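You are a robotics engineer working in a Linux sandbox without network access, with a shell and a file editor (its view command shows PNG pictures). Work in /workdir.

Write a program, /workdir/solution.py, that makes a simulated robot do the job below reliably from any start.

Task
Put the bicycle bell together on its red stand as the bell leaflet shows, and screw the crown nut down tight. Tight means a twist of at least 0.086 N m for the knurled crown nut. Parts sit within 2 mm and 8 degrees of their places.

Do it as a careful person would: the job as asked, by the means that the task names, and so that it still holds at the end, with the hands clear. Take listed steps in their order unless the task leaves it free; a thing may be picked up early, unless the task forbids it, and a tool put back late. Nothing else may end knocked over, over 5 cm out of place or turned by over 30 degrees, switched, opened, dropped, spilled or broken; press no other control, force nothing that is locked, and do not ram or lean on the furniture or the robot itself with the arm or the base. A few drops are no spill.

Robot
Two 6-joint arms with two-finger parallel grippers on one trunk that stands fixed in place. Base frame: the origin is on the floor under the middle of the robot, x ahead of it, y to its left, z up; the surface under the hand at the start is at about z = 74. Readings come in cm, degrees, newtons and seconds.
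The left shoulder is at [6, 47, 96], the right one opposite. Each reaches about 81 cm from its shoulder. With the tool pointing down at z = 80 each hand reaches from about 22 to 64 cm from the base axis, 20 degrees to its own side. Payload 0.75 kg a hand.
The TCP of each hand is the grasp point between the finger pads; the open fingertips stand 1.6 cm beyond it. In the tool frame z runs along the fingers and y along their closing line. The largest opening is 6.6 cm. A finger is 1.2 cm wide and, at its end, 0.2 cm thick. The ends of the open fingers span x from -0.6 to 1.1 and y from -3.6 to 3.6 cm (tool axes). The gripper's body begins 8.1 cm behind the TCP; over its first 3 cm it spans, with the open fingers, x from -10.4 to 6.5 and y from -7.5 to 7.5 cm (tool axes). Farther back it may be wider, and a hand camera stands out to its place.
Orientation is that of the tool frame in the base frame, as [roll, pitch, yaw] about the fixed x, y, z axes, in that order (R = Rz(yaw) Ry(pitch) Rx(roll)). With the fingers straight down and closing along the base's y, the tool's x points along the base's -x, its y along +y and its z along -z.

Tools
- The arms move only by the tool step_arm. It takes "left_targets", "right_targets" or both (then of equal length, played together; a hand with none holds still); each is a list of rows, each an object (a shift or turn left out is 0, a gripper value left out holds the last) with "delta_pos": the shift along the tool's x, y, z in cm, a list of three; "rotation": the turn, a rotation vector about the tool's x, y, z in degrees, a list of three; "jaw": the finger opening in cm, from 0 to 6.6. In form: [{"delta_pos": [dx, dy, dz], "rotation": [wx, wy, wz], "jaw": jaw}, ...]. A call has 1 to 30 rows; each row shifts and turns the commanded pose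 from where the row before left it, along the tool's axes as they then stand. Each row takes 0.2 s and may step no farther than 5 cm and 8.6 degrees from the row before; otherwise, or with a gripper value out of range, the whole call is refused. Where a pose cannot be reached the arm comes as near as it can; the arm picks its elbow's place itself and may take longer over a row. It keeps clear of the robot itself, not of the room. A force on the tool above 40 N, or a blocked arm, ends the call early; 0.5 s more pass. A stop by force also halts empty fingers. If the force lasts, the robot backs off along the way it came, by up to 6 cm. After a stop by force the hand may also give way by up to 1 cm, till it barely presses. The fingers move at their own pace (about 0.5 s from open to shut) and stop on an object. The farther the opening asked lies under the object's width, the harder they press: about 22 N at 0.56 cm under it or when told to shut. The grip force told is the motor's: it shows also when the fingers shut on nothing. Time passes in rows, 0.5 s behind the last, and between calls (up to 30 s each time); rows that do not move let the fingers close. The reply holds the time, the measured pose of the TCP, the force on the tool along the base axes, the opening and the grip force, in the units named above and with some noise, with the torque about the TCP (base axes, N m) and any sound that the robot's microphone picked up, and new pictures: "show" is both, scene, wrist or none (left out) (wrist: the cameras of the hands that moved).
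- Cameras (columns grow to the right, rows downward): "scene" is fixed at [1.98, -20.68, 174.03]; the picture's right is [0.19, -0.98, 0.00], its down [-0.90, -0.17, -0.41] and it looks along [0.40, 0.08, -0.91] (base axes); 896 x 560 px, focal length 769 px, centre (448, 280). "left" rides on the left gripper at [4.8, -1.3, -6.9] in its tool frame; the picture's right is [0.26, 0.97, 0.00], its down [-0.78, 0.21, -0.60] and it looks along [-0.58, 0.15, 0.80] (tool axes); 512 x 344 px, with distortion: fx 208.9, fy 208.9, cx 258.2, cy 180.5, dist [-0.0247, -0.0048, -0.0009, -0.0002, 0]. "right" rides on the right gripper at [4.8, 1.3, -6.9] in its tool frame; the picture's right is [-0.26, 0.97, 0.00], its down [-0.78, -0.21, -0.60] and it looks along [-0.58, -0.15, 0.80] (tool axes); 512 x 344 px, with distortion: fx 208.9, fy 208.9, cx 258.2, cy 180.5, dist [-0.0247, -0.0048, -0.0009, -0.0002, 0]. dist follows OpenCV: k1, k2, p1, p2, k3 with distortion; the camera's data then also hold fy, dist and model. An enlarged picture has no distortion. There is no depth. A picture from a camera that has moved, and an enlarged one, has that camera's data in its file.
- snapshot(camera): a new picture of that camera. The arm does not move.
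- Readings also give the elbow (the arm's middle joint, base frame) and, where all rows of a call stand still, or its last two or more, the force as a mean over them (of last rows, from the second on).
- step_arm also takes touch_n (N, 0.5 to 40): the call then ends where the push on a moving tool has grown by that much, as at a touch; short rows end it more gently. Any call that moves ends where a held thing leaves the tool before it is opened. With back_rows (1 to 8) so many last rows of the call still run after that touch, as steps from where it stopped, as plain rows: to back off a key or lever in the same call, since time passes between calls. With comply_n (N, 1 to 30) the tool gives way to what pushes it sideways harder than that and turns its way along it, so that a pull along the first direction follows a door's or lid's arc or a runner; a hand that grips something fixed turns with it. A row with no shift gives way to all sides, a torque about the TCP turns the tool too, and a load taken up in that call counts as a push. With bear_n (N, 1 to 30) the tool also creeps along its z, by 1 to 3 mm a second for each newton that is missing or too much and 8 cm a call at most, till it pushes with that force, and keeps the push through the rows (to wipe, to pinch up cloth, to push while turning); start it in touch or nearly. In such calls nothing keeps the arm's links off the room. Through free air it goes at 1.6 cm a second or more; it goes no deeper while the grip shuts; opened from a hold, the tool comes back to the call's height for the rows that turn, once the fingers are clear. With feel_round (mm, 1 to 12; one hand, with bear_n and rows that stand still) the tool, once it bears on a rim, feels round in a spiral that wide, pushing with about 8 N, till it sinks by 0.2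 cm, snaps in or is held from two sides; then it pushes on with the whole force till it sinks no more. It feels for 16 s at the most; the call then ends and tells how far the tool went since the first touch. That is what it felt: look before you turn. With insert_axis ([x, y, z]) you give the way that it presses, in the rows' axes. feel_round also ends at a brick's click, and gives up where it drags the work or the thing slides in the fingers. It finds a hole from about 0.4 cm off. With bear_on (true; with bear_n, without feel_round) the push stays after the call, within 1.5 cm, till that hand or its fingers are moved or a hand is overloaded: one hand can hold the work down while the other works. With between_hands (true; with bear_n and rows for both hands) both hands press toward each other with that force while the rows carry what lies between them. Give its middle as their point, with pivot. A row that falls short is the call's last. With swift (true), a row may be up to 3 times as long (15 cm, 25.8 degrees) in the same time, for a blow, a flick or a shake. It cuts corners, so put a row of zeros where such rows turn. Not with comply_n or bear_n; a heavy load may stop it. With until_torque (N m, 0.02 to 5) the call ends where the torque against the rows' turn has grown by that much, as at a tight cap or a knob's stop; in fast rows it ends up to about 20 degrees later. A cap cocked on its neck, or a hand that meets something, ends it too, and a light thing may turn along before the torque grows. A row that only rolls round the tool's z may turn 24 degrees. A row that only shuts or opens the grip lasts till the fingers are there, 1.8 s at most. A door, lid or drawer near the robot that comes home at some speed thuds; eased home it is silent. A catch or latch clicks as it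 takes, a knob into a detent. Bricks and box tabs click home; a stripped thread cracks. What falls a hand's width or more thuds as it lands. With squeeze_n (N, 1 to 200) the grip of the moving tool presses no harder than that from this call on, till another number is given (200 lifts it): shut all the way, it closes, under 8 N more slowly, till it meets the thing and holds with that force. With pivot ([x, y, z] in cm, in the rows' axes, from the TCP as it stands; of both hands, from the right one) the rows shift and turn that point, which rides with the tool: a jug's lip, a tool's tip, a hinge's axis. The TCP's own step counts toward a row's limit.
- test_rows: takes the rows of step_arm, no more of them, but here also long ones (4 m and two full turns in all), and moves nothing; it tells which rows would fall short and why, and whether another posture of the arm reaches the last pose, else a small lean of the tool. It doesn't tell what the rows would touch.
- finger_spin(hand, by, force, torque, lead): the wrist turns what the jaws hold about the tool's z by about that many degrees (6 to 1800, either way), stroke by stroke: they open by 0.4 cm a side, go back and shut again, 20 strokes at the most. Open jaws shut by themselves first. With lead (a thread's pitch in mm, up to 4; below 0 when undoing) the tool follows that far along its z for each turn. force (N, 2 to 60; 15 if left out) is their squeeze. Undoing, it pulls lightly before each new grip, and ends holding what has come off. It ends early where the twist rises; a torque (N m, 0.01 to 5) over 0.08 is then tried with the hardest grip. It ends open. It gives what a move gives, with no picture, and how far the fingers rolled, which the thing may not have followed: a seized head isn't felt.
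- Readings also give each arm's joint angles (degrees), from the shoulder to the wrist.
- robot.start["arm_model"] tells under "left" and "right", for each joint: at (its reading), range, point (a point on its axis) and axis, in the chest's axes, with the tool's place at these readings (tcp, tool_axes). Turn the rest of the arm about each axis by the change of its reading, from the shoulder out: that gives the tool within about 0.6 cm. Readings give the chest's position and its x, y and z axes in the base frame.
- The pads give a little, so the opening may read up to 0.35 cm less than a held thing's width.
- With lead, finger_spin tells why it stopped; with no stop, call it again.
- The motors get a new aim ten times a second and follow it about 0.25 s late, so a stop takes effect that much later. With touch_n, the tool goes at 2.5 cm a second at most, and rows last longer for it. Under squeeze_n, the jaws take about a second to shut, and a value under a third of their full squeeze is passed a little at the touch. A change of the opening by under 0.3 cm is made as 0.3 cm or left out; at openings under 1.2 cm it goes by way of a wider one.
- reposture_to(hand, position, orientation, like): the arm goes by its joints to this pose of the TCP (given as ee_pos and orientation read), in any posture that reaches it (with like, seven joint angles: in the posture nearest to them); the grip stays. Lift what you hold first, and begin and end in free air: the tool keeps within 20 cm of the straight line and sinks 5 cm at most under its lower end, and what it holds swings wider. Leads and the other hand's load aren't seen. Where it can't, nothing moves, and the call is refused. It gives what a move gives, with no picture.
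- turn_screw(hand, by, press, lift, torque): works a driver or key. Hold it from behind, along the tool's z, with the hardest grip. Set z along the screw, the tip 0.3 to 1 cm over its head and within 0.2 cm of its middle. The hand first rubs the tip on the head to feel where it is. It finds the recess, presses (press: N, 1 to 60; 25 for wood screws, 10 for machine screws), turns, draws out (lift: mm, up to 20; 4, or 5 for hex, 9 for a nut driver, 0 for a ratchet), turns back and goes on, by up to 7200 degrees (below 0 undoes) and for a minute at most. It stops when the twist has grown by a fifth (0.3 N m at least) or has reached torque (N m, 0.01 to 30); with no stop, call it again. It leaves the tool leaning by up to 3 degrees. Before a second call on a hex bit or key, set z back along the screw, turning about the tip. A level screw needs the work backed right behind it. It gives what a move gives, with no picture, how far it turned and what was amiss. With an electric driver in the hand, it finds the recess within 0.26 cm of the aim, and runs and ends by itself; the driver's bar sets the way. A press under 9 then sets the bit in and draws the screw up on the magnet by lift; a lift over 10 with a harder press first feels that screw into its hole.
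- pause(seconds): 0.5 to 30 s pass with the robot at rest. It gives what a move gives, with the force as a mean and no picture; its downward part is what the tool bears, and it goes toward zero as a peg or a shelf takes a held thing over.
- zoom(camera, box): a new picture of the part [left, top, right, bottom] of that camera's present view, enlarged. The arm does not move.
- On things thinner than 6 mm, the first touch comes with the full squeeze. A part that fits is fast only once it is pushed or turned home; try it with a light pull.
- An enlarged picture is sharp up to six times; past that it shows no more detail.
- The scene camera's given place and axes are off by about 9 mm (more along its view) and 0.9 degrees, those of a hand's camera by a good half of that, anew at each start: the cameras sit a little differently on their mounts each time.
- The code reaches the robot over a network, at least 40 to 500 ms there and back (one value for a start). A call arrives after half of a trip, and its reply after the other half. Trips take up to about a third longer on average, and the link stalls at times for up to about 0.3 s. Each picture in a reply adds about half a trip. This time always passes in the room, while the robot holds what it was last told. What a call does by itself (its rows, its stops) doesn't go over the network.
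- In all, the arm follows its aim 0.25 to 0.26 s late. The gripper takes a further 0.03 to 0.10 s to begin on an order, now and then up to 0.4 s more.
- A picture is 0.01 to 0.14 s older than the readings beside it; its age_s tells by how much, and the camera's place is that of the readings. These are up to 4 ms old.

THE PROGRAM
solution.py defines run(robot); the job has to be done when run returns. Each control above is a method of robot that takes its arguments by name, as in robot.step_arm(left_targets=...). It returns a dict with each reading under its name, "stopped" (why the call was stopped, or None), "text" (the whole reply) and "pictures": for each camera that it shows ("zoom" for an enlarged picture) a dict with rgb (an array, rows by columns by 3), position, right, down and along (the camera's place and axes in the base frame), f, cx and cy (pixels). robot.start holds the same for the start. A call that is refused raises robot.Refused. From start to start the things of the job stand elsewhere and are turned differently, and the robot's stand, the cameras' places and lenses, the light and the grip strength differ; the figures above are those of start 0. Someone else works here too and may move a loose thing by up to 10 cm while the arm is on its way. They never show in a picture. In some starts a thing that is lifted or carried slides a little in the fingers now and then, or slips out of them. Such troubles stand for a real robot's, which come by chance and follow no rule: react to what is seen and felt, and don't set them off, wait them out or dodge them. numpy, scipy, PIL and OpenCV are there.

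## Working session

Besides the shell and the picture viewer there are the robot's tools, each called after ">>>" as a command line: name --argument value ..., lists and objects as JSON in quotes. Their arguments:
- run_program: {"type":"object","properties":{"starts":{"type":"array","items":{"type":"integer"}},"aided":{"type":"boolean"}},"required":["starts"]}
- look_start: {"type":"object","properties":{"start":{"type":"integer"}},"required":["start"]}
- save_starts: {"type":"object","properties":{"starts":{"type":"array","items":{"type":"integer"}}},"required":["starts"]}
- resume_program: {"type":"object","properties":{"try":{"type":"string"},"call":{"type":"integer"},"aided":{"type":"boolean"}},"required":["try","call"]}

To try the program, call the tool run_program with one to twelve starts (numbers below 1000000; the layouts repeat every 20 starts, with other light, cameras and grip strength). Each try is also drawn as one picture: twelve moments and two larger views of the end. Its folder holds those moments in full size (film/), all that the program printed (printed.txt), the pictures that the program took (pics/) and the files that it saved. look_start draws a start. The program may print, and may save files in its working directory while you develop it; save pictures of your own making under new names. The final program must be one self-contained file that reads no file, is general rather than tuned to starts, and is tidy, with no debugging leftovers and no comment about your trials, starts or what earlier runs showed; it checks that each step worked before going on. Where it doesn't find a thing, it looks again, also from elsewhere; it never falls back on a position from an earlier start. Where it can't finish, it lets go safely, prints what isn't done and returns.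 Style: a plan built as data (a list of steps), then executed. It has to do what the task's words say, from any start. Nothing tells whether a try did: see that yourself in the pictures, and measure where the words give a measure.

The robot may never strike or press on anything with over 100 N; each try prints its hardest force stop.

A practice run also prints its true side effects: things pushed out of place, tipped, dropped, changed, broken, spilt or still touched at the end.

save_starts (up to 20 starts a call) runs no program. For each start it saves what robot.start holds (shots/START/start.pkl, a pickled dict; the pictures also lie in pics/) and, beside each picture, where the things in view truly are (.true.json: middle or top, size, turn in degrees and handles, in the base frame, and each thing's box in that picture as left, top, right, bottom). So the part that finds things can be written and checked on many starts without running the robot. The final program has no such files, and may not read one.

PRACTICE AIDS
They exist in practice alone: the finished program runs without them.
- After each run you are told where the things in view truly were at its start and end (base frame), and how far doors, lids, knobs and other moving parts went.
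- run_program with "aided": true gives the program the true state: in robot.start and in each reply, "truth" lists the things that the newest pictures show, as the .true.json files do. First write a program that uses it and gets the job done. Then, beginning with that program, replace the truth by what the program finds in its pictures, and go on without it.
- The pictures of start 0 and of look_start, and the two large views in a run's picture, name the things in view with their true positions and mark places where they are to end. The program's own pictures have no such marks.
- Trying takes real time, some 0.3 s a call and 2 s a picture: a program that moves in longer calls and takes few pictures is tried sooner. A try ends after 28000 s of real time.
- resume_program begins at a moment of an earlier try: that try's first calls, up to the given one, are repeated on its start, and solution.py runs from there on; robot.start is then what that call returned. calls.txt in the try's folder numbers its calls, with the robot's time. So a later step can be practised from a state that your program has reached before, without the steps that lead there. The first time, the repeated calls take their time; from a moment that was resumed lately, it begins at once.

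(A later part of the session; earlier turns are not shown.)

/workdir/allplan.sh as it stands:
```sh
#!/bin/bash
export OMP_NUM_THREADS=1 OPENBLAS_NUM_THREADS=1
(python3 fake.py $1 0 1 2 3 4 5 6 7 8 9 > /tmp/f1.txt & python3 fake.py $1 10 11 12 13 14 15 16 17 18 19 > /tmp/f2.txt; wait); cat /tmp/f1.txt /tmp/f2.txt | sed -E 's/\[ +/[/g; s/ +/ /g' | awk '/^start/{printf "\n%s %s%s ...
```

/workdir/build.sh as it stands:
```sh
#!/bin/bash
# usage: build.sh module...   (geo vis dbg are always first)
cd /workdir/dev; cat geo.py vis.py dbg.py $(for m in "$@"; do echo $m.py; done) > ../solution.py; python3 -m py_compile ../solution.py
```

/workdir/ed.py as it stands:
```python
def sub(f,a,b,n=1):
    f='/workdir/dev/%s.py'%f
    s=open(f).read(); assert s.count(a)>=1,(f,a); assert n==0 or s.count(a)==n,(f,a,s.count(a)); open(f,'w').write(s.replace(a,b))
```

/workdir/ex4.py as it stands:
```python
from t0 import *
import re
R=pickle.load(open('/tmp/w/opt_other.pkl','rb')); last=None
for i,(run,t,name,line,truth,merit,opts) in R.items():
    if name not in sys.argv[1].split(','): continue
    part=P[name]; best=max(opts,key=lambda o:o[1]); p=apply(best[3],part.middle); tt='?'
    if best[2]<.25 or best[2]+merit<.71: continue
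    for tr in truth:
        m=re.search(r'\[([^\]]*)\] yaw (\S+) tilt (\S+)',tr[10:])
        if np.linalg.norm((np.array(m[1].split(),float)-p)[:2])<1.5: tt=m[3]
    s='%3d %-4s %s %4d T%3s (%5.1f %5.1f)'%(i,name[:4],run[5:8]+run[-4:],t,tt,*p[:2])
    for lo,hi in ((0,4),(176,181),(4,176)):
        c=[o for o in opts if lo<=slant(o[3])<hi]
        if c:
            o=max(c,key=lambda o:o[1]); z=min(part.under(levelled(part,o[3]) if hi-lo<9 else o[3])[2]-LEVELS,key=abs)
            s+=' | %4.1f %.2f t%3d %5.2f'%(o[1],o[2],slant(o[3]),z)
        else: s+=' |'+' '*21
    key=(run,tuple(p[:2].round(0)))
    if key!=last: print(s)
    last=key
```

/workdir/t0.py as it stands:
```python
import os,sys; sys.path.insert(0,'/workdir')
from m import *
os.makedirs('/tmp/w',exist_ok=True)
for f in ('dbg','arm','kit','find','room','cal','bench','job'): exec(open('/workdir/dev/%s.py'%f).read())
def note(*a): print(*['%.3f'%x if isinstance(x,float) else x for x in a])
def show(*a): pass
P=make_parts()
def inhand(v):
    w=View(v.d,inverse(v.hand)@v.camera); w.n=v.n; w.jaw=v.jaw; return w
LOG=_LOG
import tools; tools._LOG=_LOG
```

```bash
cd /workdir && export OMP_NUM_THREADS=1 OPENBLAS_NUM_THREADS=1; python3 ex4.py dome,lever
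```

```text
  1 leve 037t600  358 T  0 (  6.4 -28.9) | 14.2 0.49 t  0  0.03 |  2.8 0.19 t179  0.04 |  5.9 0.24 t 22 -0.17
  4 dome 037t602  282 T 15 (-12.6 -24.1) |  7.1 0.31 t  0  0.10 |  0.6 0.09 t179  0.10 | 14.3 0.49 t 13  0.26
 19 leve 037t607  301 T  0 (  3.6 -25.9) | 15.4 0.58 t  1  0.03 |  3.3 0.21 t179 -0.27 |  8.3 0.28 t 19  0.14
 24 leve 037t609  322 T  0 ( -2.3  18.9) | 17.9 0.64 t  1  0.03 |  2.1 0.13 t179 -0.03 | 10.2 0.40 t 16 -0.32
 36 dome 037t610  261 T  0 (-12.4 -30.1) | 13.6 0.51 t  0  0.17 |  4.2 0.14 t179 -1.75 |                     
 37 leve 037t610  288 T  0 ( -2.5 -12.0) | 18.0 0.61 t  1  0.01 |  1.9 0.16 t179  0.12 |  6.3 0.22 t 24  0.36
 50 leve 037t614  515 T  0 (-11.0   4.0) | 13.8 0.51 t  1  0.03 |  2.6 0.19 t179 -0.42 |  6.2 0.30 t 32  0.11
 63 leve 037t616  338 T 19 ( -5.4 -26.2) |  6.1 0.23 t  0  0.13 |  1.6 0.12 t179 -0.02 | 16.7 0.58 t 19  0.12
 68 leve 037t617  369 T 90 (  2.8 -29.5) |                      |                      | 14.7 0.57 t 89 -0.03
 74 leve 037t617  592 T  0 (  0.9 -14.2) | 17.6 0.66 t  1  0.04 |  3.3 0.18 t179 -0.11 |                     
 79 leve 038t701  326 T  ? (-11.1  -8.8) | 13.5 0.51 t  1  0.04 |  1.6 0.13 t179 -0.02 | 12.3 0.47 t  5 -0.12
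 85 leve 038t703  339 T  ? (  9.4   0.8) | 15.9 0.58 t  1  0.02 |  2.2 0.16 t179 -0.23 |  8.4 0.32 t 17 -0.36
 89 leve 038t706  350 T  ? (-12.9 -16.3) | 17.6 0.65 t  1 -0.22 |  2.4 0.16 t179  0.28 | 12.8 0.44 t  9  0.42
 93 leve 038t708  388 T  ? (  0.4 -30.4) | 20.0 0.71 t  1  0.02 |  2.4 0.15 t179 -0.22 |                     
 96 dome 038t709  326 T  ? (  0.3 -12.4) | 13.3 0.44 t  0 -0.04 |  5.8 0.21 t178 -0.78 |  5.4 0.13 t 21 -0.32
103 dome 038t710  458 T  ? (-12.3 -30.1) | 15.6 0.59 t  0  0.11 |  4.7 0.11 t179 -1.85 |  7.1 0.19 t 25  0.13
111 leve 038t712  461 T  ? (-10.9  -4.1) | 15.2 0.56 t  1  0.04 |  2.2 0.16 t179 -0.37 |  6.9 0.26 t 28 -0.21
156 leve 041t809  332 T  0 ( -2.3  18.9) | 17.3 0.58 t  1  0.01 |  4.0 0.21 t179 -0.05 |  8.0 0.19 t  8 -0.27
204 leve 041t829  325 T  0 ( -2.4  19.0) | 14.8 0.51 t  2 -0.04 |  2.2 0.17 t179  0.02 | 10.1 0.38 t 16 -0.44
245 leve 0431000  416 T  0 (  6.3 -29.0) | 11.4 0.45 t  1  0.03 |  1.7 0.15 t179  0.18 |                     
265 dome 0431000 3298 T180 (-12.6  -0.2) |  3.3 0.18 t  0 -0.16 | 14.7 0.45 t179 -0.01 |  9.8 0.32 t170 -0.23
277 dome 0431000 4254 T161 (-15.5   2.1) |  5.5 0.27 t  0  0.22 |  5.7 0.21 t179 -0.08 | 20.6 0.50 t162  0.05
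285 dome 0431000 4902 T180 (-13.1   0.7) |  7.5 0.33 t  3 -0.14 | 18.5 0.49 t179 -0.02 |  8.2 0.26 t 14  0.40
295 dome 0431000 5773 T180 (-11.9  -1.1) |  4.0 0.14 t  0 -0.18 | 17.4 0.54 t179 -0.01 |  4.3 0.16 t 10 -0.43
299 dome 0431000 6048 T180 (-12.6   2.5) |  4.5 0.25 t  0 -0.24 | 17.1 0.50 t179 -0.04 | 10.4 0.30 t170  0.45
302 dome 0431000 6272 T180 (-11.9  -0.6) |  3.3 0.10 t  0 -0.09 | 17.1 0.44 t179 -0.03 |  6.6 0.28 t 15  0.12
304 dome 0431000 6405 T180 (-12.1   1.7) |  3.9 0.21 t  0 -0.28 | 17.6 0.46 t179 -0.04 |  8.8 0.29 t165 -0.28
306 dome 0431000 6544 T180 (-11.9   1.3) |  4.9 0.24 t  0  0.03 | 17.2 0.42 t179 -0.05 |  6.4 0.28 t 19 -0.00
314 dome 0431000 7165 T179 (-16.6   2.4) |  5.4 0.14 t  0 -0.07 | 17.4 0.47 t178 -0.00 |  6.2 0.17 t 11  0.15
319 dome 0431000 7585 T164 (-15.7   2.9) |  5.4 0.28 t  0  0.27 |  6.7 0.24 t179 -0.12 | 19.0 0.44 t164  0.03
326 dome 0431000 8130 T180 (-11.6  -0.9) |  4.7 0.22 t  0  0.10 | 17.5 0.46 t179 -0.01 |  7.7 0.28 t 22  0.06
328 dome 0431000 8294 T180 (-12.5   1.7) |  4.8 0.18 t  0  0.31 | 18.6 0.48 t179 -0.07 |  9.6 0.29 t166 -0.27
332 dome 0431000 8575 T171 (-16.3  -0.3) |  6.3 0.29 t  0  0.11 |  9.4 0.24 t178 -0.05 | 18.4 0.50 t170 -0.02
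340 dome 0431000 9186 T161 (-15.5   1.5) |  5.2 0.24 t  0 -0.09 |  7.5 0.23 t178 -0.15 | 18.9 0.52 t161  0.02
364 dome 0431000 10928 T164 (-15.7   1.9) |  6.2 0.29 t  0 -0.44 |  9.4 0.28 t179  0.21 | 20.7 0.46 t163  0.07
381 dome 0431000 12317 T180 (-16.9   1.6) |  5.0 0.25 t  0  0.09 | 17.7 0.42 t179 -0.03 |  5.8 0.19 t 25 -0.44
383 dome 0431000 12498 T180 (-11.9  -0.2) |  5.3 0.24 t  0  0.10 | 14.6 0.45 t179 -0.03 |  7.0 0.35 t  8 -0.13
388 dome 0431000 12875 T180 (-13.0   1.0) |  3.5 0.13 t  0  0.37 | 17.7 0.51 t179 -0.01 |  7.9 0.25 t 14  0.32
394 dome 0431000 13302 T162 (-15.6   1.9) |  5.5 0.18 t  2  0.17 |  7.3 0.26 t179 -0.41 | 20.6 0.48 t162  0.05
402 dome 0431000 13996 T180 (-13.0   2.0) |  6.5 0.34 t  0  0.43 | 20.0 0.62 t179 -0.04 |  6.0 0.21 t 12  0.18
407 dome 0431000 14446 T180 (-16.7  -0.7) |  4.5 0.17 t  0 -0.10 | 16.7 0.41 t179 -0.01 |  6.1 0.29 t 24  0.12
413 leve 0431001  341 T  0 (-11.1  -8.8) | 13.9 0.51 t  1  0.04 |  1.7 0.13 t179  0.02 |  5.4 0.21 t 18 -0.04
421 leve 0431001  829 T  0 (-17.9 -12.4) | 16.5 0.58 t  1  0.08 |  2.4 0.16 t179  0.09 |                     
443 leve 0431003  638 T  0 (  0.1 -14.0) | 17.4 0.66 t  0  0.04 |  2.9 0.19 t179 -0.29 | 11.1 0.46 t 10 -0.17
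470 leve 0431005  652 T  0 (-11.0   0.0) | 15.1 0.56 t  1  0.01 |  2.5 0.19 t179 -0.27 | 12.0 0.42 t  7 -0.13
483 dome 0431005 2651 T 42 ( 15.3 -18.0) |  4.6 0.18 t  0  0.08 |  3.2 0.17 t179 -0.08 | 16.1 0.60 t 40  0.01
516 dome 0431006 2039 T  0 (  4.5 -32.9) | 16.5 0.66 t  0  0.20 |  6.8 0.20 t179 -1.46 |  4.0 0.16 t 12 -0.08
540 leve 0431009  343 T  0 ( -2.3  18.9) | 16.8 0.61 t  1  0.01 |  3.9 0.23 t179 -0.03 |  7.5 0.29 t 27 -0.23
560 leve 0431010  549 T 90 (-10.1  -7.5) |                      |                      | 14.0 0.49 t 89  0.01
577 dome 0431014  283 T  0 (  6.0 -25.3) | 14.0 0.55 t  1 -0.07 |  4.4 0.16 t179 -0.79 |  5.3 0.12 t  6  0.31
619 leve 0431016  314 T 19 ( -5.4 -26.2) |  3.8 0.13 t  0  0.13 |  0.5 0.11 t180 -0.06 | 14.7 0.49 t 18  0.15
623 leve 0431016  463 T 90 ( -7.7  -9.1) |                      |                      | 17.4 0.61 t 90  0.05
624 leve 0431016  533 T  0 (-11.8  -4.2) | 16.5 0.64 t  1  0.08 |  2.8 0.20 t179  0.19 |  7.6 0.29 t 26 -0.05
679 leve 0431018  331 T  0 ( 12.2 -22.0) | 14.5 0.51 t  1 -0.03 |  4.2 0.23 t179  0.14 |                     
```

```bash
cd /workdir && export OMP_NUM_THREADS=1 OPENBLAS_NUM_THREADS=1; python3 - <<'E'
from ed import sub
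sub('bench',"flat = flat and abs(hover) < 0.3","flat = flat and -0.2 < hover < 0.3")
E
python3 ex3.py other; python3 ex3.py spring; ./build.sh arm kit find room cal bench job; ./allplan.sh all > /tmp/w/plan_after.txt; diff /tmp/w/plan_before.txt /tmp/w/plan_after.txt | grep '^>' | cut -c1-200; grep -h REST /tmp/f1.txt /tmp/f2.txt | cut -c1-200; echo; grep -h REST /tmp/w/f1_before.txt /tmp/w/f2_before.txt | cut -c1-200; ./build.sh arm kit find room cal bench job res e25
```

```text
  4 037t602  282 dome   T 15 (-12.6 -24.1) | 14.6 0.49 t 13 z-0.64 * | 13.8 0.49 t 15 z-0.85 *
197 041t814 1111 gear   T180 ( -9.5   5.5) | 16.7 0.64 t  0 z 0.00 * | 15.5 0.64 t179 z 0.00 *
265 0431000 3298 dome   T180 (-12.6  -0.2) |  8.4 0.32 t170 z 0.00   | 16.2 0.45 t180 z 0.00 *
295 0431000 5773 dome   T180 (-11.9  -1.1) |  4.8 0.14 t  0 z 0.00   | 19.2 0.54 t179 z 0.00 *
593 0431014 1750 rotor  T180 (-12.3   4.1) |  9.3 0.42 t165 z 0.00 * | 11.9 0.50 t180 z 0.00 *
same 193 of 199
102 038t709  788 spring T  ? ( -8.9   0.3) | 12.0 0.41 t  0 z 0.42 * | 11.8 0.48 t179 z 0.00 *
445 0431003 1063 spring T180 ( -9.9   4.0) | 16.4 0.57 t  1 z 0.36 * | 15.5 0.55 t179 z 0.00 *
460 0431003 1929 spring T180 ( -9.9   3.3) | 13.5 0.54 t  0 z 0.36 * | 12.9 0.58 t180 z 0.00 *
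568 0431012  731 spring T106 ( -6.2  -4.3) |  6.6 0.26 t113 z 0.24 * |  6.2 0.31 t 75 z 0.07 *
653 0431017  759 spring T180 ( -6.4   2.7) | 11.7 0.41 t  0 z 0.42 * | 10.1 0.37 t179 z 0.00 *
655 0431017  906 spring T180 ( -4.9   2.3) |  9.3 0.37 t  0 z 0.42 * |  9.1 0.36 t  0 z 0.55 *
656 0431017  943 spring T180 ( -4.9   2.2) |  8.2 0.33 t  0 z 0.36 * |  6.9 0.35 t180 z 0.00 *
same 150 of 183
> 1 [44.1.]: lev 3.7r e48; spr REST 0.9l e61; spr 5.0r e72; gea 1.3l e67; pin 1.7l e61; rot 0.9l e67; fir 1.7l e66; sec 2.1l e56; dom 1.8r e59; nut 1.3r e59;
> 5 [49.1.]: lev REST 1.6r e65; lev 7.5l e52; spr 4.3r e65; gea 1.5l e56; pin 2.4l e51; rot 1.1l e56; fir 2.0l e56; sec 3.0l e52; dom 2.1r e63; nut 1.1l e59;
> 9 [44.-4.]: lev 2.0l e69; spr REST 14.5r e80; spr REST 9.3l e86; spr 4.2r e60; gea 1.5l e57; pin 2.4l e51; rot 1.2l e56; fir 1.9l e57; sec 3.0l e53; dom 1.7r e74; nut 2.7r e55;
> 14 [39.-9.]: lev 2.1r e93; spr 3.9r e75; gea 1.6l e62; pin 2.2r e56; rot 1.5l e56; fir 2.0l e62; sec 3.3l e49; dom 1.7r e97; nut REST 9.2r e67; nut 1.3r e96;
> 17 [44.11.]: lev REST 5.8r e69; lev 1.9r e64; spr 9.6l e58; gea 1.4l e89; pin 1.8l e85; rot 1.1l e60; fir 1.7l e88; sec 1.9l e83; dom 1.5l e90; nut 1.0l e89;
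   spring      REST 0.9 l w 0.52 pick [-54  41  86   0  53   4] place [ -61   53   61    0   66 -133] obl 27 tilt 0 roll 0 left 0 [0.32 0.08] [-11.  -2.] mouth [-0.2  0.   0.3] 2.3s
   lever       REST 1.6 r w 0.98 pick [ 36  29 112  -9  40 -74] place [  59   51   65   -4   59 -139] obl 22 tilt 6 roll 0 left 0 [0.32 0.08] [-10.   0.] mouth [ 2.7 -0.   0.9] 0.2s
   spring      REST 14.5 r w 2.7 pick [  57   43   85    9   59 -137] place [ 57  45  80  10  46 137] obl 16 tilt 11 roll 0 left 84 [1.09 0.24] [-11.   4.] mouth [ 0.1 -0.  -0.2] 2.6s
   spring      REST 9.3 l w 2.7 pick [ -60   51   66    0   63 -153] place [-49  47  86 -62  42 107] obl 70 tilt 41 roll 0 left 42 [2.17 0.35] [-11.   2.] mouth [ 0.4 -0.  -0.2] 6.8s
   lever       REST 0.9 r w 0.98 pick [  45   23  121    0   36 -147] place [  63   52   64    0   65 -131] obl 27 tilt 0 roll 0 left 0 [0.32 0.08] [-10.  -4.] mouth [ 3.  -0.   0.6] 0.1s
   nut         REST 9.2 r w 1.6 pick [ 46  61  50 -27  69  48] place [ 68  55  67 -19  92 -10] obl 20 tilt 38 roll -10 left 36 [0.32 0.08] [-11.  -2.] mouth [-0.4 -0.   0.1] 5.5s
   lever       REST 5.8 r w 1.49 pick [ 19  42 100  71  38  61] place [  33   56   69   56   63 -114] obl 75 tilt 48 roll 0 left 0 [0.32 0.08] [  2. -13.] mouth [ 0.5 -3.   0.5] 0.1s

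   spring      REST 0.9 l w 0.52 pick [-54  41  86   0  53   4] place [ -61   53   61    0   66 -140] obl 27 tilt 0 roll 0 left 0 [0.32 0.08] [-11.  -2.] mouth [-0.2  0.   0.3] 2.2s
   lever       REST 1.7 r w 0.98 pick [ 36  29 112  -9  40 -74] place [ 54  50  67   4  58 147] obl 22 tilt 6 roll 0 left 0 [0.32 0.08] [-11.   1.] mouth [ 2.7 -0.   0.9] 0.2s
   spring      REST 14.6 r w 2.7 pick [  57   43   85    9   59 -137] place [ 56  46  77  12  50 121] obl 16 tilt 11 roll 0 left 84 [1.09 0.24] [-11.   4.] mouth [ 0.1 -0.  -0.2] 2.0s
   spring      REST 10.0 r w 2.7 pick [ 60  53  63   0  65 -47] place [  18   55   74   59   59 -115] obl 75 tilt 48 roll 0 left 36 [1.28 0.24] [  9. -12.] mouth [ 0.4 -0.  -0.2] 3.4s
   lever       REST 0.9 r w 0.98 pick [  45   23  121    0   36 -147] place [  63   52   64    0   65 -130] obl 27 tilt 0 roll 0 left 0 [0.32 0.08] [-10.  -4.] mouth [ 3.  -0.   0.6] 0.1s
   nut         REST 7.9 r w 1.6 pick [ 42  49  74 -22  39  52] place [ 63  57  61  -9  96 -14] obl 11 tilt 36 roll 0 left 29 [0.32 0.08] [-11.  -2.] mouth [-0.1  0.   0.2] 1.2s
   lever       REST 5.7 r w 1.49 pick [ 19  42 100  71  38  61] place [  33   62   56   50   75 -115] obl 75 tilt 48 roll 0 left 0 [0.32 0.08] [  1. -13.] mouth [ 0.5 -3.   0.5] 0.1s
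```

```bash
cd /workdir && ls && wc -l solution.py dev/*.py && cat final.sh && cat build.sh
```

```text
__pycache__
a1.py
a2.py
a3.py
a4.py
a5.py
a6.py
a7.py
allplan.sh
an1.py
an10.py
an11.py
an12.py
an2.py
an3.py
an4.py
an5.py
an6.py
an7.py
an8.py
an9.py
ba0.py
build.sh
cal0.py
cover.py
cover2.py
crop.py
dev
dev_029
dev_033
dev_035
dev_036
dev_037
dev_038
dev_039
dev_044
dev_bak_pre45
dev_old5
ed.py
ex0.py
ex1.py
ex2.py
ex3.py
ex4.py
f2.py
f3.py
fake.py
final.sh
final_039.py
final_044.py
fing.pkl
fing0.py
fing1.py
fl.py
fs.py
lv.py
lv2.py
m.py
mont.py
nt.py
nutlog.sh
nw.py
pics
plot.py
pu.py
pu2.py
pu3.py
raw.py
runs
s1.py
s2.py
s3.py
s4.py
s5.py
s6.py
sh.py
shape.py
shots
sidx.py
solution.py
sp1.py
sp2.py
sp3.py
sp4.py
sp5.py
sp6.py
sp7.py
sp8.py
st1.py
st2.py
stand.pkl
stand0.py
stand1.py
stand2.pkl
stand2.py
start0
sw.py
t0.py
t1.py
t2.py
t3.py
t4.py
t5.py
t6.py
tools.py
unused.py
  2097 solution.py
   360 dev/arm.py
   240 dev/bench.py
    90 dev/cal.py
    27 dev/dbg.py
    23 dev/e1.py
    16 dev/e10.py
    37 dev/e11.py
    18 dev/e12.py
    26 dev/e13.py
    41 dev/e14.py
    27 dev/e15.py
    11 dev/e16.py
    49 dev/e17.py
    30 dev/e18.py
    37 dev/e19.py
    12 dev/e2.py
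    17 dev/e20.py
    15 dev/e21.py
     5 dev/e22.py
    20 dev/e23.py
     5 dev/e24.py
     5 dev/e25.py
     5 dev/e26.py
     5 dev/e27.py
    21 dev/e3.py
    21 dev/e4.py
    16 dev/e5.py
    34 dev/e6.py
     7 dev/e7.py
    19 dev/e8.py
    19 dev/e9.py
    33 dev/ex.py
   122 dev/find.py
   227 dev/geo.py
   536 dev/job.py
    27 dev/kin.py
   128 dev/kit.py
    54 dev/lib0.py
    19 dev/res.py
   120 dev/room.py
    22 dev/stress.py
   223 dev/vis.py
  4866 total
#!/bin/bash
cd /workdir/dev; cat geo.py vis.py arm.py kit.py find.py room.py cal.py bench.py job.py | sed -E 's/; spy\(.*\)  #D$/  #D/' | grep -v '#D$' > ../solution.py; python3 -m py_compile ../solution.py
#!/bin/bash
# usage: build.sh module...   (geo vis dbg are always first)
cd /workdir/dev; cat geo.py vis.py dbg.py $(for m in "$@"; do echo $m.py; done) > ../solution.py; python3 -m py_compile ../solution.py
```

```bash
cd /workdir && cat dev/e25.py dev/e26.py dev/res.py && cat dev/job.py
```

```text
def run(robot):
    job = restore(robot, '043_start1000', 16)
    part = job.parts['dome']; job.room.put(part, None); part.spot = np.array([14.6, 2.8, -0.9])
    attempt(job, *PLAN[16], tries=2)
    attempt(job, *PLAN[-1])
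def run(robot):
    job = restore(robot, '043_start1014', 10)
    part = job.parts['rotor']; job.room.put(part, None); part.spot = np.array([9.1, 6.1, 0])
    attempt(job, *PLAN[10], tries=2)
    attempt(job, *PLAN[-1])
def restore(robot, run, number):
    class R: start = pickle.load(open('/workdir/shots/0/start.pkl', 'rb'))
    job = Job(R); now = robot.start['t']; r = robot.pause(seconds=.5)
    arms, hand, parts, fitted, S = pickle.load(open('/workdir/runs/%s/state%02d.pkl' % (run, number), 'rb'))[:5]
    aims = {}
    with open('/workdir/runs/%s/trace.pkl' % run, 'rb') as f:
        while True:
            try: x = pickle.load(f)
            except EOFError: break
            if x[1] <= now + .05: aims[x[0]] = x[2]; hand = x[0]
    for h, a in job.arms.items():
        a.chain.__dict__.update(arms[h].pop('chain_')); a.__dict__.update(arms[h]); a.robot = robot; a.aim = aims[h]; a.read(r)
    job.arm = job.arms[hand]
    for n, (where, spot) in parts.items(): job.room.put(job.parts[n], where); job.parts[n].spot = spot
    job.fitted = {job.parts[n] for n in fitted}
    if S is not None: _LOG['S'] = S
    return job
def yaw_of(robot, hand, name='nut'):
    return [(t['name'].split()[-1], t['yaw']) for t in robot.snapshot(camera=hand)['truth'] if name in t['name'] or 'dome' in t['name']]


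# ---------------------------------------------------------------- handling the parts

SQUEEZE = 10
# The twist of a tight nut and that of the wrist's own friction, in N m, and the height of the nut on the dome.
TIGHT, IDLE_TWIST, NUT_HOME = 0.086, 0.035, 8.9
# The highest cost of a way to a seat that is still worth trying. A way to the board may cost twice as much.
AWKWARD = 25.0
# The heights over the board from which a part may be let go.
REST_HEIGHTS = np.array([0.05, 0.2, 0.4, 0.8, 1.3, 1.9])

Way = namedtuple('Way', 'cost arm grip target')


def crowding(clearance):
    return np.where(clearance < 0.04, np.inf, (np.maximum(0.3 - clearance, 0) / 0.2) ** 2)


class Seat:
    """A part's place and yaw, the heights of the pin ends that its mouth has to pass, and how far it may drop and sink.

    A part that sits on a pin of another one names that carrier and the pin's end on it. One with wide eyes may lean."""

    def __init__(self, name, place, tips, yaw=0.0, drop=0.3, sink=0.2, carrier=None, pin_end=None, leans=(0,)):
        self.name, self.pose, self.tips, self.sink = name, spun(yaw, place), np.array(tips), sink
        self.carrier, self.pin_end = carrier, pin_end
        self.heights, self.leans = np.geomspace(0.08, drop, 5), np.array(leans)


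class Job(Bench):
    # Planning

    def target(self, seat):
        """The seat's pose, following the carrier's pin where there is one."""
        if seat.carrier is None:
            return seat.pose
        end = apply(self.parts[seat.carrier.name].pose, seat.pin_end)[:2]
        if seat.name != 'spring':
            return pose((*end, seat.pose[2, 3]))
        x, y = SPRING_PIN - end
        return spun(np.degrees(np.arctan2(y, x)), (*(end + SPRING_PIN) / 2, seat.pose[2, 3]))

    def free_spots(self, part):
        """A few places on the board with room for a part, and their costs, which are low where both hands reach."""
        spots = cells(range(-11, 10, 2), range(-20, 21, 2))
        things = self.room.points([part.name])
        room = cKDTree(things[things[:, 2] > 0.1, :2]).query(spots[:, :2])[0] - part.radius
        reach = np.max([np.linalg.norm((spots - arm.shoulder)[:, :2], axis=1) for arm in self.arms.values()], axis=0)
        costs = np.maximum(3.5 - room, 0) ** 2 + np.clip((reach - 56) / 4, 0, 3) + RNG.uniform(0, 0.3, len(spots))
        chosen = []
        for k in np.argsort(costs):
            if len(chosen) < 7 and all(np.linalg.norm(spots[k] - spots[other]) > 7 for other in chosen):
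                chosen.append(k)
        return spots[chosen], costs[chosen]

    def rests(self, part):
        """Poses in which to put a part down, and their costs, which are high where it won't fall upright."""
        spots, costs = self.free_spots(part)
        tilts = np.arange(0, 181, 6)
        lying = np.array([about(axis, way * tilts) for axis in (0, 1) for way in (1, -1)]) @ pose(-part.middle)
        heights = -apply(lying, part.cloud)[..., 2].min(-1, keepdims=True)
        # Past the last tilt that still lifts its middle, a part falls on its head. If it must, any spot is as good.
        crests = np.max(tilts[1:] * (np.diff(heights[..., 0]) > 0.005), axis=1, keepdims=True)
        topples = np.interp(tilts - crests, (-30, -6, 0), (0, 6, 28)) * RNG.uniform(0.8, 1.2, (len(spots), 1, 1, 1))
        yaws = about(2, all_round(12) + RNG.uniform(0, 30))
        targets = (pose(spots)[:, None] @ yaws)[:, :, None, None] @ pose(heights * UP) @ lying
        costs = costs[:, None, None, None] + np.interp(slant(targets), (0, 36, 54, 180), (0, 5, 11, 18)) + topples
        return targets.reshape(-1, 4, 4), costs.ravel()

    def taking(self, part, grip):
        """The cost of the room that the fingers have around a part, and how far they should be open."""
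        hand, width = part.pose @ part.grips[grip], part.widths[grip]
        if gripper_distance(apply(inverse(part.grips[grip]), part.cloud), width + 0.2, width + 1).min() < 0:
            return np.inf, None
        hands = np.array([drawn_back(hand, height) for height in (0, 1, 3)])
        return min((crowding(self.room.clearance(hands, width, width + spare, [part.name]).min()) + cost, width + spare)
                   for spare, cost in ((0.9, 0), (0.6, 1), (0.35, 4)))

    def letting_go(self, part, hand, width, heights):
        """The cost of letting go at this pose of the hand or a little higher, and how much higher."""
        hands = pose(np.outer(heights, UP)) @ hand
        clearance = self.room.clearance(hands, width, width + part.slack, [part.name])
        costs = crowding(clearance) + (np.maximum(0.17 - clearance, 0) / 0.06) ** 2 + 4 * heights
        return costs.min(), heights[costs.argmin()]

    def grips_for(self, arm, part):
        """The grips that an arm may use on a part: their numbers, poses, widths, and what each costs at the least."""
        if arm.load:
            return [None], inverse(arm.held)[None], np.array([arm.width]), np.zeros(1)
        hands = part.pose @ part.grips
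        costs = (part.costs + part.grudges + 0.6 * arm.strain(hands) + 0.3 * (arm is not self.arm)
                 + ((180 - slant(hands)) / 50) ** 2 + (arm.obliquity(hands) / 50) ** 2
                 + np.where(headroom(hands, part.widths.min()) < 0, np.inf, 0))
        numbers = np.flatnonzero(costs < 2 * AWKWARD)
        return numbers, part.grips[numbers], part.widths[numbers], costs[numbers]

    def best_way(self, part, targets, costs, heights, watch):
        """The cheapest way to take a part to one of the targets. To watch is to want the camera right over it."""
        best, picks, places = Way(AWKWARD if watch else 2 * AWKWARD, None, None, None), {None: 0}, {}
        for arm in [self.arm] if self.arm.load else self.arms.values():
            numbers, grips, widths, fetching = self.grips_for(arm, part)
            pairs = np.argwhere(targets[:, 2, :3] @ grips[:, :3, 2].T < (-0.55 if watch else -0.25))
            least = costs[pairs[:, 0]] + fetching[pairs[:, 1]]
            order = np.argsort(least)
            for first in range(0, len(order), 5000):
                batch = order[first:first + 5000]
                batch = batch[least[batch] + [picks.get(numbers[grip], 0) for grip in pairs[batch, 1]] < best.cost]
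                if least[order[first]] >= best.cost:
                    break
                hands = targets[pairs[batch, 0]] @ grips[pairs[batch, 1]]
                totals = (least[batch] + arm.strain(hands) + watch * (arm.obliquity(hands) / 20) ** 2
                          + np.where(headroom(raised(hands, heights[-1]), widths.min()) < 0, np.inf, 0))
                for k in np.argsort(totals):
                    if totals[k] >= best.cost:
                        break
                    target, grip = pairs[batch[k]]
                    if numbers[grip] not in picks:
                        picks[numbers[grip]] = self.taking(part, numbers[grip])[0]
                    cost, key = totals[k] + picks[numbers[grip]], (*np.round(hands[k, :3], 2).ravel(), widths[grip])
                    if cost < best.cost and key not in places:
                        places[key] = self.letting_go(part, hands[k], widths[grip], heights)[0]
                    if cost + places.get(key, 0) < best.cost:
                        best = Way(cost + places[key], arm, numbers[grip], targets[target])
        note('way', part.name, 'seat' if watch else 'rest', float(best.cost), *(() if best.arm is None else (best.arm.hand, 'tilt %d' % slant(best.target), best.target[:2, 3])))  #D
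        return best if best.arm else None

    def way_to_seat(self, seat):
        part = self.parts[seat.name]
        targets = self.target(seat) @ part.twins[:, None] @ about(0, seat.leans)
        costs = np.tile((seat.leans / 9) ** 2, part.turns)
        return self.best_way(part, targets.reshape(-1, 4, 4), costs, seat.heights, True)

    def way_to_rest(self, part):
        return self.best_way(part, *self.rests(part), REST_HEIGHTS, False)

    def choose(self, seat, detour):
        """The way to the seat, or to the board if that is cheaper even with the cost of a detour; and which it is."""
        part = self.parts[seat.name]
        direct = self.way_to_seat(seat)
        relay = None if direct and direct.cost < detour else self.way_to_rest(part)
        if relay and not (direct and direct.cost < relay.cost + detour):
            return relay, False
        if direct is None:
            self.room.put(part, None)
            part.grudges[:] = 0
            raise Setback(f'there is no way to move the {part.name}')
        return direct, True

    # Acting

    def grasp(self, part, way):
        arm, hand, width = way.arm, part.grips[way.grip], part.widths[way.grip]
        self.use(arm)
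        self.last_grip = part, way.grip
        _LOG['tag'] = 'pick ' + part.name  #D
        opening = self.taking(part, way.grip)[1]
        tilt, height = (0.5, 0.04) if slant(part.pose) < 1 else (3, 0.1)
        self.room.go(arm, drawn_back(part.pose @ hand, 3.0), opening)
        note('pick', part.name, arm.hand, 'q', arm.q.round(), 'w', width, 'tool z', hand[:3, 2], 'y', hand[:3, 1])  #D
        seen = self.look_at(part, part.pose, sigmas(0.12, 0.12, height, tilt, tilt, 3),
                            sigmas(0.3, 0.3, height, tilt, tilt, 6))
        if part.apart(seen, part.pose) > 15:
            self.room.put(part, seen)
            raise Setback(f'the {part.name} has moved')
        arm.shift(drawn_back(seen @ hand, 0.45))
        arm.halt()
        seen = self.look_at(part, seen, sigmas(0.05, 0.05, height / 2, tilt / 2, tilt / 2, 1),
                            sigmas(0.15, 0.15, height, tilt, tilt, 4))
        arrived = arm.settle(seen @ hand, 0.07, 0.05, rounds=25) < 0.35
        held = inverse(arm.pose) @ seen
        self.room.put(part, None)
        if arrived:
            arm.grip(0, squeeze_n=SQUEEZE)
            arm.wait(1.0)
        note('gripped', part.name, arm.jaw, arm.reply[arm.hand + '_grip_force'], gap(inverse(arm.pose) @ seen, held, np.zeros(3)))  #D
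        if not (arrived and max(width - 0.45, 0.3) < arm.jaw < width + 0.15):
            arm.grip(opening)
            raise Setback(f'the fingers missed the {part.name}')
        arm.load, arm.held, arm.width = part, held, width

    def pick(self, part, way):
        self.grasp(part, way)
        hand, lift = self.arm.pose, max(10.2 - part.spot[2], 2) if part.spot[2] > 6 else 2
        self.arm.shift(drawn_back(hand, 3) if under_bell(hand) else raised(hand, lift), 0.15)
        self.arm.halt()
        self.check_load()

    def release(self):
        """Lets go and draws the hand back."""
        arm, part = self.arm, self.arm.load
        self.room.put(part, arm.pose @ arm.held)
        arm.load = None
        arm.grip(arm.width + part.slack)
        note('released', arm.jaw, gap(arm.pose @ arm.held, part.pose, part.pose[:3, 3]))  #D
        arm.shift(drawn_back(arm.pose, max(10.5 - arm.pose[2, 3], 2) if arm.pose[2, 3] > 6 else 2), 0.25)

    def lay_down(self):
        """Puts the held part on the board, as nearly upright as the hand can."""
        arm, part = self.arm, self.arm.load
        _LOG['tag'] = 'lay ' + part.name  #D
        way = self.way_to_rest(part)
        if way is None:
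            raise Setback(f'there is no way to put the {part.name} down')
        hand = way.target @ inverse(arm.held)
        hand = raised(hand, self.letting_go(part, hand, arm.width, REST_HEIGHTS)[1])
        self.room.go(arm, raised(hand, 1.5))
        arm.shift(raised(hand, 0.3))
        arm.settle(hand, 0.3, 0.06, slides=2, rounds=12)
        arm.picture(apply(way.target, part.middle), 2.1 * part.radius + 2)  #D
        self.release()
        self.room.put(part, None)
        part.spot[2] = 0

    def hover(self, seat):
        """Holds the part over its seat, and returns its pose there and the height to let go from."""
        arm, part = self.arm, self.arm.load
        for _ in range(4):
            way = self.way_to_seat(seat)
            if way is None:
                break
            target = way.target
            self.room.go(arm, raised(target @ inverse(arm.held), seat.tips[0] - apply(target, part.mouth)[2] + 0.9))
            self.check_stand()
            moved = self.check_load()
            cost, height = self.letting_go(part, target @ inverse(arm.held), arm.width, seat.heights)
            note('hover q', arm.q.round(), 'oblique %d' % arm.obliquity(arm.pose), 'release', height, float(cost), 'moved', moved)  #D
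            if moved < 0.3 and cost < AWKWARD:
                return target, height
        raise Setback(f'the {part.name} lies badly in the fingers')

    def bring(self, goal, across, along, **options):
        """Brings the held part to a pose over the stand, minding its mouth above all."""
        arm = self.arm
        hand, mouth = self.drift @ goal @ inverse(arm.held), apply(arm.held, arm.load.mouth)
        return arm.settle(hand, across, along, mouth, **options)

    def mouth_off(self, goal):
        """How far the held part's mouth is from where it would be at that pose, as seen right now."""
        arm = self.arm
        self.check_stand()
        self.check_load()
        return apply(arm.pose @ arm.held, arm.load.mouth) - apply(self.drift @ goal, arm.load.mouth)

    def engage(self, target, tip, across):
        """Lowers the part's mouth over the end of a pin, and tells whether it went freely."""
        rise = tip - apply(target, self.arm.load.mouth)[2]
        above, below = raised(target, rise + 0.25), raised(target, rise - 0.25)
        for _ in range(3):
            self.bring(above, across, 0.1)
            miss = self.mouth_off(above)
            note('above', miss)  #D
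            if np.linalg.norm(miss[:2]) < across + 0.04:
                break
        self.bring(below, 1.5 * across, 0.06, slides=0 if across < 0.1 else 2)
        miss = self.mouth_off(below)
        note('engaged', miss)  #D
        return miss[2] < 0.18 and np.linalg.norm(miss[:2]) < 0.2

    def insert(self, seat):
        arm, part = self.arm, self.arm.load
        _LOG['tag'] = 'insert ' + part.name  #D
        for _ in range(3):
            target, height = self.hover(seat)
            if (all(self.engage(target, tip, 0.04 if tip == seat.tips[-1] else 0.1) for tip in seat.tips)
                    and self.bring(raised(target, height), 0.15, 0.08, slides=2, rounds=15) < 0.35):
                arm.picture(apply(target, part.middle), 2.1 * part.radius + 1)  #D
                self.release()
                self.room.put(part, self.target(seat))
                return
            arm.shift(raised(arm.pose, seat.tips[0] - seat.tips[-1] + 0.9))
        raise Setback(f'the {part.name} does not go onto its pin')

    def inspect(self, seat):
        """Checks from the side that a part sits in its place, and from elsewhere if it doesn't seem to."""
        part = self.parts[seat.name]
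        _LOG['tag'] = 'inspect ' + part.name  #D
        guess, sight = part.pose, np.zeros(3)
        point = apply(guess, part.middle)
        for _ in range(2):
            self.overlook(point, 14, 42, sight)
            seen = self.look_on_stand(part, guess, sigmas(0.04, 0.04, 0.08, 2, 2, 5), sigmas(0.1, 0.1, 0.4, 6, 6, 8))
            note('INSPECT', part.name, self.miss(seat) if seen else 'UNSEEN'); spy(self.arm, part.name)  #D
            if seen and self.is_seated(seat):
                return
            sight = unit(self.arm.camera_at(self.arm.q)[:3, 3] - point)
        raise Setback(f'the {part.name} does not sit in its place')

    def miss(self, seat):
        """The step from a part's place to where it is thought to be."""
        part, target = self.parts[seat.name], self.target(seat)
        return gap(part.nearest_twin(part.pose, target), target, target[:3, 3])

    def is_seated(self, seat):
        miss = self.miss(seat)
        return (np.linalg.norm(miss[:2]) < 0.2 and -seat.sink < miss[2] < 0.2 and np.linalg.norm(miss[3:5]) < 11
                and (abs(miss[5]) < 8 or not seat.carrier))

    def straighten(self, seat, allowed=3):
        """Checks a part on its pin, and turns it there for as long as it points off by more than is allowed."""
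        part = self.parts[seat.name]
        if part.pose is None or not self.is_seated(seat):
            self.room.put(part, seat.pose)
        for limit in np.linspace(allowed, 6.5, 6):
            self.inspect(seat)
            angle = self.miss(seat)[5]
            if abs(angle) < limit:
                return
            way = self.best_way(part, part.pose @ about(2, [np.clip(-angle, -25, 25)]), np.zeros(1), seat.heights, True)
            if way is None:
                continue
            self.grasp(part, way)
            arm = self.arm
            where = part.nearest_twin(arm.pose @ arm.held, seat.pose)
            step = np.r_[0, 0, 0.03, 0, 0, np.clip(wrap(heading(seat.pose) - heading(where)), -28, 28)]
            note('STRAIGHTEN', part.name, step)  #D
            goal = nudge(step, where[:3, 3]) @ arm.pose
            try:
                arm.shift(goal, 0.1)
                arm.settle(goal, 0.15, 0.12, apply(arm.held, part.mouth), slides=2, rounds=8)
            finally:
                self.release()
        raise Setback(f'the {part.name} points the wrong way')

    def back_off(self):
        """Notes a part that has left the fingers, lets go of what isn't meant to be held, and lifts the hand clear."""
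        arm = self.arm
        if self.last_grip:
            Part.shun(*self.last_grip)
            self.last_grip = None
        arm.halt()
        arm.wait(0.5)
        if arm.load and arm.jaw < 0.55 * arm.width:
            spot = arm.load.under(arm.pose @ arm.held)
            spot[2] = ground(spot)
            arm.load.spot, arm.load = spot, None
            note('DROPPED', spot)  #D
        if arm.squeeze > 2 and not arm.load:
            arm.grip(arm.jaw + 0.8)
        if arm.pose[2, 3] < 12:
            arm.shift(drawn_back(arm.pose, 3))
            arm.halt()

    # Steps of the plan

    def make_room(self):
        for arm in self.arms.values():
            arm.halt()
            self.room.park(arm)

    def calibrate(self, hand):
        _LOG['tag'] = 'cal'  #D
        self.use(self.arms[hand])
        calibrate(self.arm, self.room)
        find_fingertips(self.arm, self.room)

    def take_stock(self, *names):
        """Finds the parts that lie about. One that isn't found now is searched for when its turn comes."""
        pictures = self.survey(cells((-12, -4, 4, 12), range(-32, 25, 8)))
        for name in names:
            self.follow_leads(self.parts[name], pictures)

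    def mount(self, seat):
        """Takes a part from wherever it lies to its seat, by way of the board if it has to be turned over."""
        part = self.parts[seat.name]
        note('=====', part.name)  #D
        for detour in (7, 10, 14, 18, 25):
            if self.arm.load:
                self.lay_down()
            if part.pose is None:
                self.search(part)
            if self.is_seated(seat):
                break
            way, direct = self.choose(seat, detour)
            self.pick(part, way)
            if direct:
                self.insert(seat)
                break
        else:
            raise Setback(f'the {part.name} does not come to lie upright')
        if part.turns > 2 or seat.carrier:
            self.inspect(seat)
        else:
            self.straighten(seat)
        self.fitted.add(part)

    def sight_nut(self):
        """Where the arm sees the nut on its thread, and how high it stands there."""
        nut = self.parts['nut']
        if not self.look_on_stand(nut, pose(UP * nut.pose[2, 3]), sigmas(0.03, 0.03, 0.1, 0.3, 0.3, 5),
                                  sigmas(0.15, 0.15, 0.2, 0, 0, 4)):
            raise Setback('the nut is not on its thread')
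        note('NUT', nut.pose[:3, 3]); spy(self.arm, 'nut', 'dome', 'stand')  #D
        return (self.drift @ nut.pose)[:3, 3], nut.pose[2, 3]

    def take_nut(self, hand, squeeze):
        """Grips the nut, aiming a little low, since turning makes the hand climb."""
        arm = self.arm
        arm.settle(hand, 0.07, 0.08, rounds=12)
        aim, play = arm.chain.holding(arm.q)
        arm.take_aim(aim + 0.35 * play * (0, 1, 1, 0, 0, 0))
        arm.grip(0, squeeze_n=squeeze)

    def run_down(self, point, low):
        """One long stroke with a light grip. It returns whether the nut resisted, and the twists of free turning."""
        arm, twists = self.arm, []
        self.take_nut(arm.wrench(point, -155), 15 if low else 9)
        axis, jaw = apply(inverse(arm.pose), point), arm.jaw
        for _ in range(15 if low else 6):
            free = arm.spin(20, 5, until_torque=0.04) if low else arm.spin(52, 11, until_torque=0.05)
            moved = apply(arm.pose, axis) - point
            note('   spun', free, arm.twist, arm.jaw, moved)  #D
            if moved[2] > 0.2 and not low:
                # The hand has climbed and may have lifted the nut off its thread, so it puts it back.
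                arm.settle(pose(-moved) @ arm.pose, 0.07, 0.08, axis, rounds=12)
                break
            if not free or np.linalg.norm(moved[:2]) > 0.25 or abs(arm.jaw - jaw) > 0.12:
                return True, twists
            if not low:
                twists.append(arm.twist)
            if abs(moved[2]) > 0.2:
                break
        return False, twists

    def pull_tight(self, point):
        """One short, slow stroke with the hardest grip. It returns the highest twist that lasted."""
        arm, twists = self.arm, []
        self.take_nut(arm.wrench(point, -10) @ pose((-0.3, 0, 0)), 200)
        for _ in range(6):
            arm.spin(4, 2)
            twists.append(arm.twist)
        note('   hard', twists, arm.jaw, arm.reply[arm.hand + '_grip_force'])  #D
        arm.halt()
        return np.mean(sorted(twists)[-2:])

    def screw_down(self, seat):
        """Runs the nut down, then pulls it well past tight, or as far past as the fingers can before they slip."""
        nut = self.parts[seat.name]
        if nut.pose is None:
            self.mount(seat)
        _LOG['tag'] = 'screw'  #D
        self.use(min(self.arms.values(), key=lambda arm: np.linalg.norm(arm.shoulder)))
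        arm, resisted, idle, pulls = self.arm, False, [IDLE_TWIST], []
        start = arm.wrench(UP * (nut.pose[2, 3] + 0.42), -155)
        self.room.go(arm, raised(start, 2), 2.6)
        arm.shift(raised(start, 0.3))
        for _ in range(45):
            arm.spin((-10 if resisted else -155) - arm.q[5] - arm.errors[5], 22)
            arm.halt()
            point, height = self.sight_nut()
            low = height < NUT_HOME + 0.15
            try:
                if resisted:
                    pull = self.pull_tight(point + 0.42 * UP) - np.mean(idle)
                    resisted = low and pull > 0.045
                    pulls += [pull] if low else []
                    note('PULL', len(pulls), pull, np.mean(pulls[-3:] or 0), height, 'idle', np.mean(idle))  #D
                    firm = sum(each > 0.075 for each in pulls)
                    if firm > 2 and np.mean(pulls[-3:]) > max(0.145 - 0.005 * firm, TIGHT):
                        return
                else:
                    resisted, twists = self.run_down(point + 0.42 * UP, low)
                    idle += twists
            finally:
                arm.grip(2.6)
        raise Setback('the nut does not get tight')

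    def withdraw(self):
        self.back_off()
        if self.arm.load:
            self.lay_down()
        self.room.park(self.arm)


# ---------------------------------------------------------------- the plan

LEVER_SEAT = Seat('lever', (*LEVER_PIN, PLATE), [7.08], yaw=-136.3)
SPRING_SEAT = Seat('spring', (-0.09, -1.61, 6.45), [7.07], drop=0.35, carrier=LEVER_SEAT, pin_end=(*EAR_PIN, 0.7),
                   leans=range(-12, 13, 3))
GEAR_SEAT = Seat('gear', (*GEAR_PIN, PLATE), [7.08], yaw=8.2, drop=0.5)
PINION_SEAT = Seat('pinion', (0, 0, 6.49), [9.7, 8.75], yaw=12.9, drop=1.2)
ROTOR_SEAT = Seat('rotor', (0, 0, 7.11), [9.7, 8.75], yaw=90, drop=0.6)
FIRST_RING_SEAT = Seat('first ring', (0, 1.5, 7.36), [7.96], carrier=ROTOR_SEAT, pin_end=(1.5, 0, 0.7))
SECOND_RING_SEAT = Seat('second ring', (0, -1.5, 7.36), [7.96], carrier=ROTOR_SEAT, pin_end=(-1.5, 0, 0.7))
DOME_SEAT = Seat('dome', (0, 0, 6.7), [9.7], drop=0.5)
NUT_SEAT = Seat('nut', (0, 0, 9.38), [9.7], drop=0.08, sink=0.8)

# Each step is its name, the method that does it, and that method's arguments.
PLAN = [
    ('make room', Job.make_room),
    ('calibrate the left arm', Job.calibrate, 'left'),
    ('calibrate the right arm', Job.calibrate, 'right'),
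    ('find the loose parts', Job.take_stock, 'dome', 'lever', 'nut', 'spring'),
    ('fit the lever', Job.mount, LEVER_SEAT),
    ('fit the spring', Job.mount, SPRING_SEAT),
    ('check the lever', Job.straighten, LEVER_SEAT, 4),
    ('fit the gear', Job.mount, GEAR_SEAT),
    ('fit the pinion', Job.mount, PINION_SEAT),
    ('check the lever again', Job.straighten, LEVER_SEAT, 5),
    ('fit the rotor', Job.mount, ROTOR_SEAT),
    ('fit the first ring', Job.mount, FIRST_RING_SEAT),
    ('check the rotor', Job.straighten, ROTOR_SEAT),
    ('fit the second ring', Job.mount, SECOND_RING_SEAT),
    ('check the rotor again', Job.straighten, ROTOR_SEAT),
    ('check the lever once more', Job.straighten, LEVER_SEAT, 5),
    ('fit the dome', Job.mount, DOME_SEAT),
    ('start the nut', Job.mount, NUT_SEAT),
    ('screw the nut down tight', Job.screw_down, NUT_SEAT),
    ('clear the hands', Job.withdraw),
]


def attempt(job, name, action, *arguments, tries=20):
    """Tries a step till it works, backing off after trouble of any kind, and tells whether it did."""
    for number in range(tries):
        try:
            if number:
                job.back_off()
            action(job, *arguments)
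            return True
        except Exception as trouble:
            note('SETBACK', name, str(trouble)[:200])  #D
            if not isinstance(trouble, Setback): import traceback; note(traceback.format_exc())  #D
            print(f'Setback ({name}): {str(trouble)[:80]}')
    return False


def run(robot):
    job = Job(robot)
    for number, step in enumerate(PLAN):
        save(job, number)  #D
        if not attempt(job, *step):
            attempt(job, *PLAN[-1])
            print('Not done:', ', '.join(name for name, *_ in PLAN[number:-1] or [step]))
            return
    print('The bell is put together and its nut is tight.')
```

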